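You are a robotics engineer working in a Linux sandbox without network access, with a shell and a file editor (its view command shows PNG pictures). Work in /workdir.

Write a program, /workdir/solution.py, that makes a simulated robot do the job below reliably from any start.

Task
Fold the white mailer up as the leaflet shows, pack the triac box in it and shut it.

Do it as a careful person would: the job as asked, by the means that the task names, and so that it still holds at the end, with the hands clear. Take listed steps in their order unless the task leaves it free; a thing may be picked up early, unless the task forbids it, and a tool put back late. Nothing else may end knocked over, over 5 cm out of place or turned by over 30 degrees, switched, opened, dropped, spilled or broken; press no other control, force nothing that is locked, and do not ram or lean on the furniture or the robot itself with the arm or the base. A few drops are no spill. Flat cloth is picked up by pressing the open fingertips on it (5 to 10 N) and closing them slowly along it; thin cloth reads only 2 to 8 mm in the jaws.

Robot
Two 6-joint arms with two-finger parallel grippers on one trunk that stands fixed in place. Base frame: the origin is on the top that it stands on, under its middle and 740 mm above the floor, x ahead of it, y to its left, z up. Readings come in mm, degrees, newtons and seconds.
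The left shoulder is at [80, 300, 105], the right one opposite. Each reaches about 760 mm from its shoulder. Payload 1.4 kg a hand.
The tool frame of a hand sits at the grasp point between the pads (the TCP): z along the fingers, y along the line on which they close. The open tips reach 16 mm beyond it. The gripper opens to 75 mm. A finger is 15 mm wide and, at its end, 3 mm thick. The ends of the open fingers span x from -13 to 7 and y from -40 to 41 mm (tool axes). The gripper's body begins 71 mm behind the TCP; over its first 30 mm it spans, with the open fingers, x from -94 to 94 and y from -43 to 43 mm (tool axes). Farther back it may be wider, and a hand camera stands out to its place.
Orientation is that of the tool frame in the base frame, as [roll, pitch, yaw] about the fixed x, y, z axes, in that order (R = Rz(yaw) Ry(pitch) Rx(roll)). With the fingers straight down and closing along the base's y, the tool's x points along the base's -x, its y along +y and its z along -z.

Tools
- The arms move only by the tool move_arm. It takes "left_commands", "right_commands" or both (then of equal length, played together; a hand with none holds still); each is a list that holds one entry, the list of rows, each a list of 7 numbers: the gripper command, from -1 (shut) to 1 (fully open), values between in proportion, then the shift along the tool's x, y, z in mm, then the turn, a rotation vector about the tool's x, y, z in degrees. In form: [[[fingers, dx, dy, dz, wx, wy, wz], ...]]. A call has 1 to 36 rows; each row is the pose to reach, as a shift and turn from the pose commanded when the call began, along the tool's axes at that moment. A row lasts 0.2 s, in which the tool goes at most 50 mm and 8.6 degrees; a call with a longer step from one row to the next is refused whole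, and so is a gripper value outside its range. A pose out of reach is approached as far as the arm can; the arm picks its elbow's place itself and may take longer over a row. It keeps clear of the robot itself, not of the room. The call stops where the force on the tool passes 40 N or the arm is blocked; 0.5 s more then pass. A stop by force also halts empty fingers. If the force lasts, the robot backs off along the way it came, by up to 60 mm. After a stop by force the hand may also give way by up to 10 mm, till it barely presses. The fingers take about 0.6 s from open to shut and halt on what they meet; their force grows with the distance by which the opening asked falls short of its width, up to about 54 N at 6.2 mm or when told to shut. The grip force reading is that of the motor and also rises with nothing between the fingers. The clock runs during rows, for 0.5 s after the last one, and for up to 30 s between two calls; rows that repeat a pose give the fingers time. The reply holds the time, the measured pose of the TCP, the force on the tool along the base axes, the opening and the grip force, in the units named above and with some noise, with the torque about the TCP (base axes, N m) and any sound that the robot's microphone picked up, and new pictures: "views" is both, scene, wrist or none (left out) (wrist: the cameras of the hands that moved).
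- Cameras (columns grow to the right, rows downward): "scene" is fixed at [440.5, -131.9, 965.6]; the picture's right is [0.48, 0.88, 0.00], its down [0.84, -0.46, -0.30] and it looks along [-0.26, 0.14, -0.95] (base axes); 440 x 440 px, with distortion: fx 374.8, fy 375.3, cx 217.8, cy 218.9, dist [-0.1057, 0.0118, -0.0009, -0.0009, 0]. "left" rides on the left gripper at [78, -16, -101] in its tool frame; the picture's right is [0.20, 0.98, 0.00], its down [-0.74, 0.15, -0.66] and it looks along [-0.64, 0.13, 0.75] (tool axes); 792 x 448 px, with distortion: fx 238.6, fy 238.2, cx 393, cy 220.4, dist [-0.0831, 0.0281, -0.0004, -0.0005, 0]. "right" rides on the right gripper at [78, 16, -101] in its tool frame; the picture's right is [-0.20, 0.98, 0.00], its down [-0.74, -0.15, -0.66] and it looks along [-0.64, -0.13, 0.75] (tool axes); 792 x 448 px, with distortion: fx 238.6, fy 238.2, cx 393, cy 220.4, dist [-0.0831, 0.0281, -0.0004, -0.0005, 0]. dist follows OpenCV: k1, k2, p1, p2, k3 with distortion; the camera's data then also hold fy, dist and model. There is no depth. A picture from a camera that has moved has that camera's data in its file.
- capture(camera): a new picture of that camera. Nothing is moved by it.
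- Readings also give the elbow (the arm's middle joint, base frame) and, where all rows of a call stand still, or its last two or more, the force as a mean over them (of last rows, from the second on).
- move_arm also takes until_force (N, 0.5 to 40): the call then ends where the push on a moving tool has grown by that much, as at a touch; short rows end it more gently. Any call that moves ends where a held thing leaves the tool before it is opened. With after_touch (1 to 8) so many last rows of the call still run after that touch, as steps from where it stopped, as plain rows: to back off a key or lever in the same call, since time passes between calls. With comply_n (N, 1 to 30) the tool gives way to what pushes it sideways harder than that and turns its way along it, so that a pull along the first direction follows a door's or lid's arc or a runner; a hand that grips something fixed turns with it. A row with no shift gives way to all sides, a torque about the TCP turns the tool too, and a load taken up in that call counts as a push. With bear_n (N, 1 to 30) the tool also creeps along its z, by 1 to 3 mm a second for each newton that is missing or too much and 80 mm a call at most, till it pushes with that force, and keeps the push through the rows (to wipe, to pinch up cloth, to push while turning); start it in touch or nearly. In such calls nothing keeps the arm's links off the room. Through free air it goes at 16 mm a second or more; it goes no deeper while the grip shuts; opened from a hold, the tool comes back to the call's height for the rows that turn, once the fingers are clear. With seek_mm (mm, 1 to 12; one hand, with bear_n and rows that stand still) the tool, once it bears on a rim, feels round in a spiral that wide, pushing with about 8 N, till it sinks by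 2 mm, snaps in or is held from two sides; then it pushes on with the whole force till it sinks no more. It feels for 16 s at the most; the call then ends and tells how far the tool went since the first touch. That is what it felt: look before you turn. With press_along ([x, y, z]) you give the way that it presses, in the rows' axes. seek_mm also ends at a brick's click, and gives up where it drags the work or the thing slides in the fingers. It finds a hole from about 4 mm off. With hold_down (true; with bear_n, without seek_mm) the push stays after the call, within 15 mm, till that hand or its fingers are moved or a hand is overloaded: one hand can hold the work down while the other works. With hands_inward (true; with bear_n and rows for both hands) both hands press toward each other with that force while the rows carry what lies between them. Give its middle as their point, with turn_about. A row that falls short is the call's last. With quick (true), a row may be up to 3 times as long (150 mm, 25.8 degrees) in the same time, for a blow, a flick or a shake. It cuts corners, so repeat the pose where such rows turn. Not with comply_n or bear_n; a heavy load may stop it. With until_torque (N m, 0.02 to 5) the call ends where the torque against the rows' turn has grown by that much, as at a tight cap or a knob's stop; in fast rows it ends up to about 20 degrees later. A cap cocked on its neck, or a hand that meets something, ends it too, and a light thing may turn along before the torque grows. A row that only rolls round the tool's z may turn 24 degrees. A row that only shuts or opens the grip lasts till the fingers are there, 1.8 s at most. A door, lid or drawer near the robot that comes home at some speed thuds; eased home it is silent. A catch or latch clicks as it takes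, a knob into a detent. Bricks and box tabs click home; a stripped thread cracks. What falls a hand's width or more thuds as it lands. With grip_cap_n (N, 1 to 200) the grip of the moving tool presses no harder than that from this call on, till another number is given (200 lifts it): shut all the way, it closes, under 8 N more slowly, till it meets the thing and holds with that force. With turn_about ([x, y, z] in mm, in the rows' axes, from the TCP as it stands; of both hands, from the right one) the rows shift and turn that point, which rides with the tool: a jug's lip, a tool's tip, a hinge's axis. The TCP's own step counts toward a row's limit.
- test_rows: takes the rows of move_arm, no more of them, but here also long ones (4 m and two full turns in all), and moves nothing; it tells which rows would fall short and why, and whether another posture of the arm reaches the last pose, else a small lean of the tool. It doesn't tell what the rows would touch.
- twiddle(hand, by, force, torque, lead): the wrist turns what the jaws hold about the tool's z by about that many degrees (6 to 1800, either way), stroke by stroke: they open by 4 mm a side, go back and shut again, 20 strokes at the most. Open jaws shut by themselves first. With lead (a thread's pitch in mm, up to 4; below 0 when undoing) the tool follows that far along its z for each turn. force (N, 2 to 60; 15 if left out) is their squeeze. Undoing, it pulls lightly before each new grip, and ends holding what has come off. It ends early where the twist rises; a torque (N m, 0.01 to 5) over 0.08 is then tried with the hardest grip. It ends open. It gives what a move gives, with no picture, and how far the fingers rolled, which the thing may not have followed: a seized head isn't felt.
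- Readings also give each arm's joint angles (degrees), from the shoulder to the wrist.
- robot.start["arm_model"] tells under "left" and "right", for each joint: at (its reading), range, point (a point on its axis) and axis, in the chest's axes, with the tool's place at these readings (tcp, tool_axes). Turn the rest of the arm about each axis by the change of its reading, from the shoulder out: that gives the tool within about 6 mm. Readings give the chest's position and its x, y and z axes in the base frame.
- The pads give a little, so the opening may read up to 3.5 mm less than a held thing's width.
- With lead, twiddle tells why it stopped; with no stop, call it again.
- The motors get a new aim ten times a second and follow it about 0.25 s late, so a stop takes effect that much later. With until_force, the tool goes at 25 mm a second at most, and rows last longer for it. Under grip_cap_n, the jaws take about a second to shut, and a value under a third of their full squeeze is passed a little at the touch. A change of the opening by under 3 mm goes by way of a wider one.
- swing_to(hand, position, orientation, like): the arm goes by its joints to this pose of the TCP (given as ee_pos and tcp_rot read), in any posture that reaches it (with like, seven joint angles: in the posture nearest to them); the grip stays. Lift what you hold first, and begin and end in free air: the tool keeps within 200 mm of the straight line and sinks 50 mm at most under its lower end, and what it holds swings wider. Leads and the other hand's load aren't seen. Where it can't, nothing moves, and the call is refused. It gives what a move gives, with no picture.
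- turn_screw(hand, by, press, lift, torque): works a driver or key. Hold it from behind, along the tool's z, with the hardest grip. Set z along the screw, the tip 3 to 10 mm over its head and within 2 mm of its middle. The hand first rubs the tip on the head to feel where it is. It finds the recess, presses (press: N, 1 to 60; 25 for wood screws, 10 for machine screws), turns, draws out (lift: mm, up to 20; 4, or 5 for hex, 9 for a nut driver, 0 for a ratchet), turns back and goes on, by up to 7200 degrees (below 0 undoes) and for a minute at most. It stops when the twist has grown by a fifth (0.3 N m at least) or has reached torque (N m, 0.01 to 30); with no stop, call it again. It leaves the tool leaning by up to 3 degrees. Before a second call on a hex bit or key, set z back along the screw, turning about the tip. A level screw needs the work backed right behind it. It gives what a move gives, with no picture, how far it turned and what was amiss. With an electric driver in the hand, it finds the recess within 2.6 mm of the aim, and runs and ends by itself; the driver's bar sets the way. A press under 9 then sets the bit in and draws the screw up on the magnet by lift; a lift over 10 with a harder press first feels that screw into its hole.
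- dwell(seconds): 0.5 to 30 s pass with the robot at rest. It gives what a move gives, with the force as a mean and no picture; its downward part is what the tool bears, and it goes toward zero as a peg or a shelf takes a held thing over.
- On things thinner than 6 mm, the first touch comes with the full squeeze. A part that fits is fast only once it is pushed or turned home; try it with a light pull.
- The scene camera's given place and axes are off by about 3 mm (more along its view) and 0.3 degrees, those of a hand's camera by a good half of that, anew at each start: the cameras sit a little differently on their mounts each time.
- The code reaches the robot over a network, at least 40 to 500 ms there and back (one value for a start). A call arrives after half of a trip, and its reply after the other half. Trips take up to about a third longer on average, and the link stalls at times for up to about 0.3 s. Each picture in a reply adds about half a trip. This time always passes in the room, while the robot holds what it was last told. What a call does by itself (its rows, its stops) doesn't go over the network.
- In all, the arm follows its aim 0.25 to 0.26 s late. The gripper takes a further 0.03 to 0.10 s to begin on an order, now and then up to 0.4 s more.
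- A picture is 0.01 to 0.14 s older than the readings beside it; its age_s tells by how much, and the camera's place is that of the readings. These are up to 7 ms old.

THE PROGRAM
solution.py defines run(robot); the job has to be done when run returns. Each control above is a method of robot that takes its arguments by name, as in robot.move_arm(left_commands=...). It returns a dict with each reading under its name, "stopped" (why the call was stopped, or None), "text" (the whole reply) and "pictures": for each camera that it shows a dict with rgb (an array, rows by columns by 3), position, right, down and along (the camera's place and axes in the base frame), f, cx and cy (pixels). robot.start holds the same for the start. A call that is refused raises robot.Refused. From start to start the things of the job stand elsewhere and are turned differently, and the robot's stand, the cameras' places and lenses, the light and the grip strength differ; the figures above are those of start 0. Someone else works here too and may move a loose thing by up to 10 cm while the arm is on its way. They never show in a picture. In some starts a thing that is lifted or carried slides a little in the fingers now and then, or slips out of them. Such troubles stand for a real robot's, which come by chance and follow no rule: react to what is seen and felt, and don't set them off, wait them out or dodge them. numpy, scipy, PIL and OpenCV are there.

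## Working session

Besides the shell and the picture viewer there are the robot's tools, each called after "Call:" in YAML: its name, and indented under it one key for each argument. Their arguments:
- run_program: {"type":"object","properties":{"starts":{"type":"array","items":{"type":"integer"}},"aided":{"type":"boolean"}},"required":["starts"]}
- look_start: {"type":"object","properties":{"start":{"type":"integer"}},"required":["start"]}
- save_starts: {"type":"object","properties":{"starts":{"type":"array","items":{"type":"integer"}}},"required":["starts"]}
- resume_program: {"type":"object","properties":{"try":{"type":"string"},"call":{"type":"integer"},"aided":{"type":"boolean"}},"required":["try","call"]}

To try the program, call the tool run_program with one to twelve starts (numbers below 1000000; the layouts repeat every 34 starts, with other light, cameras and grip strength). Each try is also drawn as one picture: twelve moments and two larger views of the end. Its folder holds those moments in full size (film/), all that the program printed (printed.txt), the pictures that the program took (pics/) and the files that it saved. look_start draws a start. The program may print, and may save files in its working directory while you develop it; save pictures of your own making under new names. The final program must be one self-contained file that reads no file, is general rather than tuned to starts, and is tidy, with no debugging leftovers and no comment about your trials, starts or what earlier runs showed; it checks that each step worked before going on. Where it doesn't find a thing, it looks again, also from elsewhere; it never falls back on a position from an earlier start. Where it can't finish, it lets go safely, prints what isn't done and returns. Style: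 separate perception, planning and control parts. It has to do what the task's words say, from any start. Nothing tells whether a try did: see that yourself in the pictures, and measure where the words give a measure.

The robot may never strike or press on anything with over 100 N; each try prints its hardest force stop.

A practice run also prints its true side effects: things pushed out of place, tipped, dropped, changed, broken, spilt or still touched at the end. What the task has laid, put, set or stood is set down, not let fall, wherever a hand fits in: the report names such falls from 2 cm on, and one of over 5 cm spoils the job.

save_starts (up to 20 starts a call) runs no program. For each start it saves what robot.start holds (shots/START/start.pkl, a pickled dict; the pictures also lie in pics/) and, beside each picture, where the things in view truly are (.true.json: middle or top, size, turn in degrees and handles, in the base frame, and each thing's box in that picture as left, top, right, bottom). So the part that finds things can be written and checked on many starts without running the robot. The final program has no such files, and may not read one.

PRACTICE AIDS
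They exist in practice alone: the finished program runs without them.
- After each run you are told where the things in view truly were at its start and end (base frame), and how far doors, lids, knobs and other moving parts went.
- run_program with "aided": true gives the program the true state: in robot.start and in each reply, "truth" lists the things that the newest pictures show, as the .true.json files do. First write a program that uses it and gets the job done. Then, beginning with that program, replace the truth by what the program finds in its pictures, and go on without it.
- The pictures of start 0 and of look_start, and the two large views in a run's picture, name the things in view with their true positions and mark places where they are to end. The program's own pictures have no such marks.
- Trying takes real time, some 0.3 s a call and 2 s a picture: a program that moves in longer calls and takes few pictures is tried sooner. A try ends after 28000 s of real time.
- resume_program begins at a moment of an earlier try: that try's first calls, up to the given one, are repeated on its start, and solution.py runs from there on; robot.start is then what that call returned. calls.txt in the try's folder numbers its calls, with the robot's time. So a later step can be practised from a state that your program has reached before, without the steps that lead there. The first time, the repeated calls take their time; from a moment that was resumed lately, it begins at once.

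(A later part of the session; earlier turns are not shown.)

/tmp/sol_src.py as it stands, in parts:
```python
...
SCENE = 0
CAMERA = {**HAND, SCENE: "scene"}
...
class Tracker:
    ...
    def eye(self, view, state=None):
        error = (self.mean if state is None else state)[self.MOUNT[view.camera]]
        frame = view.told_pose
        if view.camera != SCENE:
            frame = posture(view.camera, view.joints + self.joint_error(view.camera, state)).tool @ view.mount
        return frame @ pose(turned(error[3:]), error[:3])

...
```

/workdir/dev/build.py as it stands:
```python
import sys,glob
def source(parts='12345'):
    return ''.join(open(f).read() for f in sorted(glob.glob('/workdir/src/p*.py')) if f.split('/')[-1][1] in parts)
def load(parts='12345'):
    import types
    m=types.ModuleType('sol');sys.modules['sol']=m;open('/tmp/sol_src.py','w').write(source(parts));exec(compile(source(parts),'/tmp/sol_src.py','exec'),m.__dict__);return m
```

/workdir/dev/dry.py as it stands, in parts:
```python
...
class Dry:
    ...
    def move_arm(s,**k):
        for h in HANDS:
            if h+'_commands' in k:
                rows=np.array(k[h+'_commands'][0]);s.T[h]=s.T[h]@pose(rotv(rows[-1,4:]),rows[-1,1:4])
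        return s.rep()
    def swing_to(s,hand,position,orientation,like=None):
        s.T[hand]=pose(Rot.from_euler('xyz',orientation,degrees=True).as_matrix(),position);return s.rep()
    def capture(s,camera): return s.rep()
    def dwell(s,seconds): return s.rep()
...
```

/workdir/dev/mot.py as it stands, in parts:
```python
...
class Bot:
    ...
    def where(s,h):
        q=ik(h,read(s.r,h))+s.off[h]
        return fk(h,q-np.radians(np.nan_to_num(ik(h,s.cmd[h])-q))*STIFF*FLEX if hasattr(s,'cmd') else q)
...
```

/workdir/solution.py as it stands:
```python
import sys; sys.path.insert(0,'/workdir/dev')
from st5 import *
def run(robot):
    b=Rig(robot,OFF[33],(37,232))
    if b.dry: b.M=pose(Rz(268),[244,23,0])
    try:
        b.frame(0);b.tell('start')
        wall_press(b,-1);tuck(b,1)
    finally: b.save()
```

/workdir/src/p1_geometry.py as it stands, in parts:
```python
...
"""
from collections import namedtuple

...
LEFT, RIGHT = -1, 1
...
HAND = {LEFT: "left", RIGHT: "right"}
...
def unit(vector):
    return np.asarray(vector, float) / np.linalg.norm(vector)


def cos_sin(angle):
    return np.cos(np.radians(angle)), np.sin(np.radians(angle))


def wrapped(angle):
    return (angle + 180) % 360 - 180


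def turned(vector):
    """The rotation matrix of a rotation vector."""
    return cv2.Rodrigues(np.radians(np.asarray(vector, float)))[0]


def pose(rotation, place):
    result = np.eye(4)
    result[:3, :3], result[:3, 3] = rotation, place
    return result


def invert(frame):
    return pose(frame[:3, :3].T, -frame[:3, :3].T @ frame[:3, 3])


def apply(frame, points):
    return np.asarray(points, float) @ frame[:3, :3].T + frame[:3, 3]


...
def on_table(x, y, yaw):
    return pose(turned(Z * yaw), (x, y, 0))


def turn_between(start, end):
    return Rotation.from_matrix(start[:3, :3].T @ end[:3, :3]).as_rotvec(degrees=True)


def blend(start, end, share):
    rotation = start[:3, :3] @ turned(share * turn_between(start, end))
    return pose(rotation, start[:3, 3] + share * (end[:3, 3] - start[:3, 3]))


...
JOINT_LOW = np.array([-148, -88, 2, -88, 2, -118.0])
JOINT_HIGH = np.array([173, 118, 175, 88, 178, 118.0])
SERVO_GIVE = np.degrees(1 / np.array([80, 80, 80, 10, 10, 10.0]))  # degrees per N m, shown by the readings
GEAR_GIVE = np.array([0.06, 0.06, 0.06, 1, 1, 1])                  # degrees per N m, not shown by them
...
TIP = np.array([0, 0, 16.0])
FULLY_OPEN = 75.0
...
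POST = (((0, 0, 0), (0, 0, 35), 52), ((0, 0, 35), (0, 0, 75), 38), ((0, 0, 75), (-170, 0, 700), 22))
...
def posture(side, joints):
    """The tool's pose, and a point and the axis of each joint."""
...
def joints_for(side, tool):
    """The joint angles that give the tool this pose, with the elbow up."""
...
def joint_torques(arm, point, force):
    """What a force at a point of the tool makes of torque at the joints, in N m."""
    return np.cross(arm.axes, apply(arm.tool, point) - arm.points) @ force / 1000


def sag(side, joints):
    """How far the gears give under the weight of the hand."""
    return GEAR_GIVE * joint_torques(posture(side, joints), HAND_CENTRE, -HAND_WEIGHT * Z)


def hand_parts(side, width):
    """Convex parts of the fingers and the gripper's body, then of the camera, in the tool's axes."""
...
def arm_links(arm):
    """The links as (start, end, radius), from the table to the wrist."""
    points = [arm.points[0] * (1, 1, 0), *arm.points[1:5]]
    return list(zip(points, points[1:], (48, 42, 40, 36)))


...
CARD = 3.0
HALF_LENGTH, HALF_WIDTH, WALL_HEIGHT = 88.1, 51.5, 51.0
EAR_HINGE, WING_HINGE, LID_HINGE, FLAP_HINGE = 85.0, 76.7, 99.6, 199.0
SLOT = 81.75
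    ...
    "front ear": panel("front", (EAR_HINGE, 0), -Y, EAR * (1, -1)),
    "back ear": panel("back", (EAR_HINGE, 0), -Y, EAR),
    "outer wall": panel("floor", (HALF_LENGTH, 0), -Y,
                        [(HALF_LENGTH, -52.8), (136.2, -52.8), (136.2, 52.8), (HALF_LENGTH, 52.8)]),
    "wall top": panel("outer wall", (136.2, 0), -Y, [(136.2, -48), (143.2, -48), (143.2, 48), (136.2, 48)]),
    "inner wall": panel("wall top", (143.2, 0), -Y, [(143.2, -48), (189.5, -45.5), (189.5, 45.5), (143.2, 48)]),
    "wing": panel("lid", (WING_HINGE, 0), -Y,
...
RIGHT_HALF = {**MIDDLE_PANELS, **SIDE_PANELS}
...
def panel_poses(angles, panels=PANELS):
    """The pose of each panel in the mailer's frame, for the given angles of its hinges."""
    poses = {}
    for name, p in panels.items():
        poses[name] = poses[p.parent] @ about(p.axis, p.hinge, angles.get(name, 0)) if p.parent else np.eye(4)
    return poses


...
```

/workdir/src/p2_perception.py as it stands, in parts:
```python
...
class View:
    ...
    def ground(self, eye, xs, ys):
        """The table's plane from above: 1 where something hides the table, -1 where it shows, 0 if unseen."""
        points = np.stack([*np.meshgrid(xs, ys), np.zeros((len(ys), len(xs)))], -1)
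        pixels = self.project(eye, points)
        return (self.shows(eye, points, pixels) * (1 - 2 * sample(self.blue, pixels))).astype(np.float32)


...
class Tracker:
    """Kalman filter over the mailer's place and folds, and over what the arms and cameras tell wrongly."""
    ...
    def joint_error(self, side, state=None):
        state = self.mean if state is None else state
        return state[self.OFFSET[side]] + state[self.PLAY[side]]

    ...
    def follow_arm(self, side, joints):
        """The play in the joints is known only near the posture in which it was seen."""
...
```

```bash
cd /workdir/src; cat > p3_planning.py <<'E'


# ======================================================================================
# Planning: where the hands go. Keys lie in the mailer's frame and are written for the
# right hand; the left hand takes their mirror image.
# ======================================================================================

Key = namedtuple("Key", "turn place force width tip", defaults=((0, 0, 0), None, TIP))
Target = namedtuple("Target", "tool force width tip", defaults=((0, 0, 0), None, TIP))

DOWN = np.diag([1.0, -1, -1])
WALL_GRIP = np.array([40, -52.5, 26])
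HAND_POINTS = {side: np.concatenate(sum(hand_parts(side, FULLY_OPEN), [])) for side in SIDES}


def along(out, forward=0):
    """Fingers down and closing along y, camera outward; the body leans out and to the front by so much."""
    return turned(forward * X) @ turned(out * Y) @ DOWN


def across(out, forward=0):
    """Fingers down and closing along x, camera to the front; the body leans out and to the front by so much."""
    return turned(out * Y) @ turned(forward * X) @ turned(-90 * Z) @ DOWN


def moved(key, shift, **changes):
    return key._replace(place=np.add(key.place, shift), **changes)


def target_of(key, frame, side=RIGHT):
    mirror, swap = np.diag([side, 1, 1]), np.diag([1, side, 1])
    turn, tip = mirror @ key.turn @ swap, swap @ key.tip
    tool = frame @ pose(turn, mirror @ key.place - turn @ tip)
    return Target(tool, frame[:3, :3] @ mirror @ key.force, key.width, tip)


def panel_point(name, angles, point):
    """Where a point of the flat pattern's right half is, and which way the inside of its panel faces."""
    frame = panel_poses(angles, RIGHT_HALF)[name]
    return apply(frame, point), frame[:3, 2]


# ---- Free space -----------------------------------------------------------------------

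def rest_target(side):
    return target_of(Key(turned(180 * Z) @ along(10), (340, -290 * side, 130), width=FULLY_OPEN), np.eye(4))


def room_for(side, joints):
    """The least room of a posture: in mm to the post and the arm's own base, a degree of a joint counting 4."""
    arm = posture(side, joints)
    hand = apply(arm.tool, HAND_POINTS[side])
    room = [4 * np.min([joints - JOINT_LOW, JOINT_HIGH - joints]), 4 * (joints[2] - 20), hand[:, 0].min() + 90]
    forearm = np.linspace(arm.points[2], arm.points[4], 8)
    for points, girth, obstacles in ((hand, 0, [*POST, *arm_links(arm)[:2]]), (forearm, 40, POST)):
        for start, end, radius in obstacles:
            span = np.subtract(end, start)
            share = np.clip((points - start) @ span / (span @ span), 0, 1)
            room.append(np.linalg.norm(points - start - np.outer(share, span), axis=1).min() - radius - girth)
    return min(room)


def room_along(side, targets):
    return min(room_for(side, joints_for(side, target.tool)) for target in targets)


def glide_is_free(side, start, end, floor):
    """Whether the way by the joints between two postures has room and stays above the floor."""
    way = np.linspace(start, end, 9)[1:-1]
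    return all(room_for(side, joints) > 15
               and apply(posture(side, joints).tool, HAND_POINTS[side])[:, 2].min() > floor for joints in way)


def view_targets(side, spot, count, distance=190):
    """Poses that point the hand at a spot from above, as unlike each other as they can be."""
    frame = pose(turned(-90 * Z), spot)
    options = []
    for lean in (15, 35, 50):
        for heading in range(-135, 46, 30):
            for roll in (-90, -45, 0, 45, 90):
                turn = turned(heading * Z) @ along(lean) @ turned(roll * Z)
                target = target_of(Key(turn, -distance * turn[:, 2], width=FULLY_OPEN), frame, side)
                joints = joints_for(side, target.tool)
                room = room_for(side, joints)
                if room > 40 and -130 < -side * target.tool[1, 3] < 330:
                    options.append((min(room, 80) - lean - abs(roll) / 3, joints, target))
    chosen = sorted(options, key=lambda option: -option[0])[:1]
    while 0 < len(chosen) < count:
        chosen.append(max(options, key=lambda option: option[0] / 3 + min(
            min(np.linalg.norm(option[1] - other[1]), 90) for other in chosen)))
    return [target for _, _, target in chosen]


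# ---- Sliding the flat blank by a fingertip in one of its slots ------------------------

class Drag:
    """One way of dragging the blank from its place toward a goal."""
    PLAY = 11  # the fingertip turns so far in the slot before the blank follows

    def __init__(self, side, slot, facing, finger, start, goal):
        self.side, self.start, self.goal = side, start, goal
        self.slot, self.outward = slot * SLOT * X, slot * X
        self.turn = turned(7 * finger * facing * Y) @ turned(90 * facing * Z) @ DOWN
        self.tip = np.array([-0.5, finger * (FULLY_OPEN / 2 + 1.2), TIP[2]])
        self.share = 0
        for share in np.linspace(0, 1, 11):
            if room_along(side, [self.target(share, 1, twist=self.twist(share)), self.target(share, 30)]) < 24:
                break
            self.share = share

    def place(self, share):
        change = np.subtract(self.goal, self.start)
        return self.start + np.r_[change[:2] * min(1, 2 * share), wrapped(change[2]) * share]

    def twist(self, share):
        return np.sign(wrapped(self.goal[2] - self.start[2])) * min(self.PLAY, 100 * share)

    def target(self, share, height, shift=0, force=(0, 0, 0), twist=0):
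        key = Key(turned(twist * Z) @ self.turn, self.slot + shift * self.outward + height * Z, force, FULLY_OPEN, self.tip)
        return target_of(key, on_table(*self.place(share)))

    def hover(self):
        return self.target(0, 32)

    def enter(self):
        return [self.target(0, 8, -2), self.target(0, 3, -2, -3 * Z),
                *(self.target(0, 2, shift, 2.5 * self.outward - 3 * Z) for shift in (0, 2, 4))]

    def way(self):
        targets = []
        for share in np.linspace(0, self.share, 25)[1:]:
            step = self.target(share, 1).tool[:3, 3] - self.target(share - 0.01, 1).tool[:3, 3]
            pull = 2 * step / (np.linalg.norm(step) + 0.1) - 2.5 * Z
            targets.append(self.target(share, 1, twist=self.twist(share))._replace(force=pull))
        return targets + [self.target(self.share, 1, force=-2 * Z)]


def best_drag(start, goal):
    drags = [Drag(side, slot, facing, finger, start, goal)
             for side in SIDES for slot in SIDES for facing in SIDES for finger in SIDES]
    return max(drags, key=lambda drag: 1000 * drag.share + min(80, room_along(
        drag.side, [drag.target(share, 1) for share in (0, drag.share / 2, drag.share)])))


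# ---- The triac box --------------------------------------------------------------------

def triac_target(place, lean, lift, width=None):
    """The hand round the triac box at a place (x, y, yaw), lifted by so much."""
    return target_of(Key(along(lean), (0, 0, 9 + lift), width=width), on_table(*place))


def triac_way(side, places, lean):
    """Low over the table from place to place, in arcs round the arm's base."""
    base = np.array([60, -300 * side])
    polar = []
    for x, y, yaw in places:
        bearing = np.degrees(np.arctan2(y - base[1], x - base[0]))
        polar.append((np.linalg.norm((x, y) - base), bearing, wrapped(yaw - bearing - 180)))
    way = np.concatenate([np.linspace(start, end, 6) for start, end in zip(polar, polar[1:])])
    return [triac_target((*(base + radius * np.array(cos_sin(bearing))), roll + bearing + 180), lean, 9)
            for radius, bearing, roll in way]


def triac_grasp(side, place, routes):
    """The grasp (place, lean) and the route with the most room for carrying the triac box."""
    def merit(choice):
        grasp, lean, route = choice
        way = [triac_target(grasp, lean, 60), *triac_way(side, [grasp, *route], lean)]
        outmost = np.abs(apply(way[0].tool, HAND_POINTS[side])[:, 1]).max()
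        return min(room_along(side, way), 45) - lean / 3 - max(0, outmost - 420) / 8

    return max((((place[0], place[1], place[2] + flip), lean, route)
                for flip in (0, 180) for lean in (0, 15, 30) for route in routes), key=merit)


# ---- The long walls; these keys lie in a frame whose x points at the wall -------------

LongWall = namedtuple("LongWall", "name side y radius arc press_lean press")
BACK_WALL = LongWall("back", RIGHT, 0, 39, ((48, 0, 62), (62, 3, 60), (80, 5.2, 57), (98, 6.1, 52),
                                           (116, 6.1, 45), (135, 6.1, 37)), 30, 14.5)
FRONT_WALL = LongWall("front", LEFT, 70, 40, ((0, 1.7, 55), (15, 3.5, 55), (32, 4.8, 55), (50, 5.7, 55), (68, 6.1, 55),
                                             (86, 6.1, 55), (104, 6.1, 55), (120, 6.1, 55), (135, 6.1, 55)), 55, 13)
OVER_THE_LID = [Key(across(50), (190, 0, 70)), Key(across(30, 25), (160, -30, 235)), Key(across(22, 30), (50, -30, 235)),
                Key(across(15, 30), (-45, -30, 225)), Key(across(3, 28), (-45, -25, 130))]


def wall_key(wall, angle, lean, force=0, inset=0):
    """The shut fingertips on the outside of a long wall that stands at this angle."""
    cos, sin = cos_sin(angle)
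    outward, inward = np.array([cos, 0, sin]), np.array([-sin, 0, cos])
    place = (HALF_WIDTH, wall.y, CARD / 2) + (wall.radius - inset) * outward - 3.5 * inward
    return Key(across(lean), place, force * (inward + 0.1 * outward), 0)


def wall_angle(tip):
    """The angle of the long wall that the fingertips lean on."""
    x, z = tip[0] - HALF_WIDTH, tip[2] - CARD / 2
    return np.degrees(np.arctan2(z, x) + 3.5 / np.hypot(x, z))


def lid_lever_key(angle, force):
    """Under the wing that overhangs the table, which levers lid and back wall up."""
    cos, sin = cos_sin(angle)
    return Key(across(57), (HALF_WIDTH + 118 * cos, 98, 118 * sin), force * np.array([-sin, 0, cos]), 0)


# ---- Ears, side walls, wings and flap -------------------------------------------------

def ear_key(name, angles, angle, force=0, radius=40, gap=3):
    """The shut fingertips on the outside of an ear."""
    at_back = name == "back ear"
    place, inward = panel_point(name, {**angles, name: angle}, (EAR_HINGE + radius, 74 if at_back else -74, -gap))
    turn = along(45) if not at_back else along(42, 28) if angle > 40 else along(50, 12 * (angle > 0))
    return Key(turn, place, force * inward, 0)


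def inner_wall_point(outer, top, inner, gap):
    return panel_point("inner wall", {"outer wall": outer, "wall top": top, "inner wall": inner}, (174, -7, -gap))


def side_lift_keys():
    """A fingertip behind the inner wall raises the side; the jaws open to straddle it."""
    keys = []
    for outer, top, width, forward in ((16, 8, 0, 0), (40, 8, 0, 5), (62, 8, 0, 12), (85, 8, 20, 20), (91, 30, 42, 28)):
        place, inward = inner_wall_point(outer, top, 8, 1.5)
        keys.append(Key(turned(15 * (outer < 70) * Z) @ across(54, forward), place, min(2.5, outer / 20) * inward,
                        width, (0, width / 2 + 1.2, TIP[2])))
    return keys


def roll_over_keys():
    """One finger stays on the outer wall while the other rolls the inner wall down into the box."""
    keys = []
    for top, inner, lean, force in ((52, 10, 50, 3), (74, 10, 40, 3), (96, 10, 30, 3),
                                    (96, 27, 16, 3), (96, 43, 3, 2), (96, 57, -8, 1)):
        place, inward = inner_wall_point(91, top, inner, 0)
        (cos, sin), reach = cos_sin(lean), 90.5 - place[0]
        width = reach / cos if lean > 0 else reach * cos - (50 - place[2]) * sin
        keys.append(Key(across(lean, 36), place, force * inward, width, (0, width / 2, TIP[2])))
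    return keys


def wing_key(angles, angle, force=0, width=50, gap=0):
    """One finger behind the wing, the other in front of the lid."""
    yaw = np.interp(angle, (30, 90), (22, 0))
    gap += 1.2 + 9 * np.tan(np.radians(max(0, yaw + 10 - angle)))
    pushed = np.interp(angle, (0, 10, 50, 100), (0, 1, 1, 0)) * (force > 0)
    angles = {"wing": angle, "lid": angles["lid"] + 3 * pushed, "back": angles["back"] + (91 - angles["back"]) * pushed}
    place, inward = panel_point("wing", angles, (WING_HINGE + 28 - 4 * (angle > 140), LID_HINGE + 38, -gap))
    return Key(turned(-yaw * Z) @ along(65), place, force * inward, width, (-7, width / 2 + 1.2, TIP[2]))


def flap_key(angles, angle, top, width=None, back_off=0):
    """The jaws on the tuck flap; the lid leans back as the flap is rolled over to its top angle."""
    lid = np.interp(angle, (30, top), (angles["lid"], -20))
    place, _ = panel_point("flap", {**angles, "flap": angle, "lid": lid}, (45, FLAP_HINGE + 25, CARD / 2))
    turn = along(48, angle + lid + angles["back"] - 90)
    return Key(turn, place - back_off * turn[:, 2], np.interp(angle, (62, 82), (0, 3)) * Y, width)


# ---- Shutting the lid -----------------------------------------------------------------

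TUCK_WAY = ((10, 76), (18, 86), (26, 96), (34, 106), (41, 113), (47, 116),
            (52, 117), (57, 117), (63, 116), (68, 114), (73, 110))  # angles of lid and flap
TUCK_WIDTH, TUCK_X, TUCK_LEVER, BACK_STOP = 35, -25, 26, 91.5
LID_AXIS = np.array([0, 50.3, 49.6])


def tuck_key(angles, flap_moment=0, lid_moment=0, gap=0, trim=(0, 0)):
    """The front finger on the flap, bending it under while it brings the lid down; moments in N mm."""
    place, inward = panel_point("flap", angles, (TUCK_X, FLAP_HINGE + TUCK_LEVER, -gap))
    _, shutting = panel_point("lid", angles, (0, 0, 0))
    depth, push = FLAP_HINGE - LID_HINGE, flap_moment / TUCK_LEVER
    rest = lid_moment - push * (depth * cos_sin(angles["flap"])[0] + TUCK_LEVER)
    radial = unit((place - LID_AXIS) * (0, 1, 1))
    force = push * inward + (rest / 85 * shutting if rest > 0 else rest / depth * np.cross(inward, X))
    force += trim[1] * np.cross(X, radial) - trim[0] * radial
    return Key(along(40, max(angles["lid"] - 33, -5)), place, force, TUCK_WIDTH, (5, TUCK_WIDTH / 2, TIP[2]))


def about_lid_axis(point):
    """Distance from the lid's hinge, and the angle forward of the vertical."""
    _, y, z = np.subtract(point, LID_AXIS)
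    return np.array([np.hypot(y, z), np.degrees(np.arctan2(-y, z))])


def lid_key(lid, forward, width, force):
    """The rear finger on top of the lid."""
    place, shutting = panel_point("lid", {"back": BACK_STOP, "lid": lid}, (TUCK_X, LID_HINGE + 78, 0))
    return Key(along(40, forward), place, force * shutting, width, (5, -width / 2, TIP[2]))
E
cat > p4_control.py <<'E'


# ======================================================================================
# Control: soft arms that are told where to rest and how hard to push
# ======================================================================================

class Setback(Exception):
    """A step did not go as it should."""


class Arms:
    """Turns targets into the rows of move_arm, allowing for the joints' errors and their give."""

    def __init__(self, robot, tracker):
        self.robot, self.tracker, self.reply = robot, tracker, robot.start
        self.command = {side: self.told(side) for side in SIDES}
        self.opening = {side: min(self.width(side), FULLY_OPEN) for side in SIDES}
        self.adrift = set()

    def told(self, side):
        turn = Rotation.from_euler("xyz", self.reply[HAND[side] + "_tcp_rot"], degrees=True)
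        return pose(turn.as_matrix(), self.reply[HAND[side] + "_ee_pos"])

    def width(self, side):
        return self.reply[HAND[side] + "_grip_width"]

    def heard(self, sound):
        return any(line.startswith("heard") and sound in line for line in self.reply["text"].splitlines())

    def joints(self, side):
        """The joints as read, with what the gears give under the hand's weight and its push."""
        read = joints_for(side, self.told(side))
        return read + sag(side, read) - (joints_for(side, self.command[side]) - read) * GEAR_GIVE / SERVO_GIVE

    def tool(self, side):
        return posture(side, self.joints(side) + self.tracker.joint_error(side)).tool

    def motor_joints(self, side, target):
        """The joints to ask for, so that the hand rests at the target and pushes with its force."""
        joints = joints_for(side, target.tool)
        push = joint_torques(posture(side, joints), target.tip, target.force)
        return joints - self.tracker.joint_error(side) - sag(side, joints) + push * (SERVO_GIVE + GEAR_GIVE)

    def move(self, side, targets, **options):
        """Go through the targets in straight lines."""
        way, width = [], self.opening[side]
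        for target in targets:
            width = width if target.width is None else target.width
            way.append((posture(side, self.motor_joints(side, target)).tool, width))
        self.play(side, way, **options)

    def glide(self, side, target):
        """Go to a target through free air by the joints."""
        start, end = joints_for(side, self.command[side]), self.motor_joints(side, target)
        count = int(np.abs(end - start).max() / 6) + 2
        widths = np.linspace(self.opening[side], self.opening[side] if target.width is None else target.width, count)
        way = [(posture(side, joints).tool, width) for joints, width in zip(np.linspace(start, end, count), widths)]
        self.play(side, way[1:], step=45, turn=8.3, hold=2)
        if side in self.adrift:
            self.realign(side)

    def realign(self, side):
        """After a row fell short, make the robot's commanded pose the one that is kept here."""
        self.adrift.discard(side)
        tool = self.command[side]
        angles = Rotation.from_matrix(tool[:3, :3]).as_euler("xyz", degrees=True)
        try:
            self.reply = self.robot.swing_to(hand=HAND[side], position=tool[:3, 3].tolist(), orientation=angles.tolist(),
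                                             like=list(self.reply[HAND[side] + "_joint angles"]))
        except self.robot.Refused:
            self.command[side] = self.told(side)

    def grip(self, side, width, **options):
        self.play(side, [(self.command[side], width)], hold=3, **options)

    def relax(self, side):
        """Stop pushing."""
        self.play(side, [(self.told(side), self.opening[side])])

    def wait(self, seconds):
        self.reply = self.robot.dwell(seconds=seconds)

    def play(self, side, way, step=20, turn=7, hold=0, carrying=False, **options):
        """Send (pose, opening) pairs as rows of at most so many mm and degrees; hold repeats the last."""
        rows, (last, last_width) = [], (self.command[side], self.opening[side])
        for tool, width in way:
            length = max(np.linalg.norm(tool[:3, 3] - last[:3, 3]) / step, np.linalg.norm(turn_between(last, tool)) / turn)
            shares = np.linspace(0, 1, int(length) + 2)[1:]
            rows += [(blend(last, tool, share), last_width + share * (width - last_width)) for share in shares]
            last, last_width = tool, width
        rows += rows[-1:] * hold
        for first in range(0, len(rows), 36):
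            stopped = self.send(side, rows[first:first + 36], options)
            if stopped and (carrying or "held thing" not in stopped):
                raise Setback(stopped)
            if stopped:
                done = first + int(re.search(r"row (\d+)", stopped).group(1)) - 1
                return self.play(side, rows[done:], step, turn, carrying=True, **options)

    def send(self, side, rows, options):
        start = self.command[side]
        commands = [[float(np.clip(2 * width / FULLY_OPEN - 1, -1, 1)), *apply(invert(start), tool[:3, 3]).tolist(),
                     *turn_between(start, tool).tolist()] for tool, width in rows]
        self.reply = self.robot.move_arm(**{HAND[side] + "_commands": [commands]}, **options)
        self.command[side], self.opening[side] = rows[-1]
        stopped = self.reply["stopped"]
        if stopped:
            for halted in [side] if "held thing" in stopped else SIDES:
                self.command[halted] = self.told(halted)
                self.adrift.add(halted)
        if "out of reach" in self.reply["text"]:
            self.adrift.add(side)
        return stopped

    def view(self, camera):
        picture = self.robot.capture(camera=CAMERA[camera])["pictures"][CAMERA[camera]]
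        joints = {side: self.joints(side) for side in SIDES}
        told = None
        if camera != SCENE:
            self.tracker.follow_arm(camera, joints[camera])
            told = self.told(camera)
        return self.tracker.view(camera, picture, told, joints, {side: self.width(side) for side in SIDES})
E
sed -i 's/^from collections import namedtuple/import re\nfrom collections import namedtuple/' p1_geometry.py
cd /workdir; python - <<'E'
import pickle
L=pickle.load(open('runs/008_start0/log.pkl','rb'))
import glob
print(open('runs/008_start0/solution.py').read()[:100])
print(open('runs/041_start33/calls.txt').read()[-420:-130])
E
cat > dev/t_wall.py <<'E'
import sys,json,pickle,time; sys.path.insert(0,'/workdir/dev')
import build; S=build.load('12'); from sol import *
def jo(r): return {s:np.delete(np.array(r[HAND[s]+'_joint angles']),2) for s in SIDES}
for n in range(34):
    r=pickle.load(open(f'/workdir/shots/{n}/start.pkl','rb'));T={t['name']:t for t in json.load(open(f'/workdir/shots/{n}/pics/000_scene.true.json'))['things']}
    t=Tracker();v=t.view(SCENE,r['pictures']['scene'],None,jo(r),{-1:75,1:75});ys=np.arange(200,1000,4);g=v.ground(t.eye(v),np.arange(-60,280,4),ys)
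    b=(g<-.5).sum(1);k=np.where(b>5)[0].max();print(n,ys[k],'seen' if (g[k+3]>.5).sum()>10 else '?',T.get('triac box',{}).get('centre',[0,0])[1],end=' | ')
E
python dev/t_wall.py
```

```text
import sys; sys.path.insert(0,'/workdir/dev')
from mot import *
def run(robot):
    b=Bot(robot);M=t
apture
240 582.1 s move_arm
241 584.5 s move_arm
242 586.2 s move_arm
243 587.6 s move_arm
244 589.0 s move_arm
245 590.4 s move_arm
246 592.4 s move_arm
247 592.7 s capture
248 594.6 s move_arm
249 595.9 s move_arm
250 597.1 s move_arm
251 598.3 s move_arm
252 599.5 s move_arm
253 600.8 s
0 488 ? 148.0 | 1 780 seen 513.0 | 2 688 seen 411.0 | 3 440 seen 102.0 | 4 428 seen 144.0 | 5 444 seen 225.0 | 6 572 ? 575.0 | 7 488 seen 229.0 | 8 696 seen 367.0 | 9 640 seen 480.0 | 10 672 seen 426.0 | 11 720 seen 448.0 | 12 428 seen 145.0 | 13 436 seen 112.0 | 14 496 seen 170.0 | 15 428 ? 114.0 | 16 584 seen 419.0 | 17 484 seen 208.0 | 18 420 seen 138.0 | 19 508 seen 129.0 | 20 584 seen 311.0 | 21 528 seen 211.0 | 22 440 seen 259.0 | Traceback (most recent call last):
  File "/workdir/dev/t_wall.py", line 7, in <module>
    b=(g<-.5).sum(1);k=np.where(b>5)[0].max();print(n,ys[k],'seen' if (g[k+3]>.5).sum()>10 else '?',T.get('triac box',{}).get('centre',[0,0])[1],end=' | ')
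                       ~~~~~~~~~~~~~~~~~~~~^^
    return umr_maximum(a, axis, None, out, keepdims, initial, where)
ValueError: zero-size array to reduction operation maximum which has no identity
```

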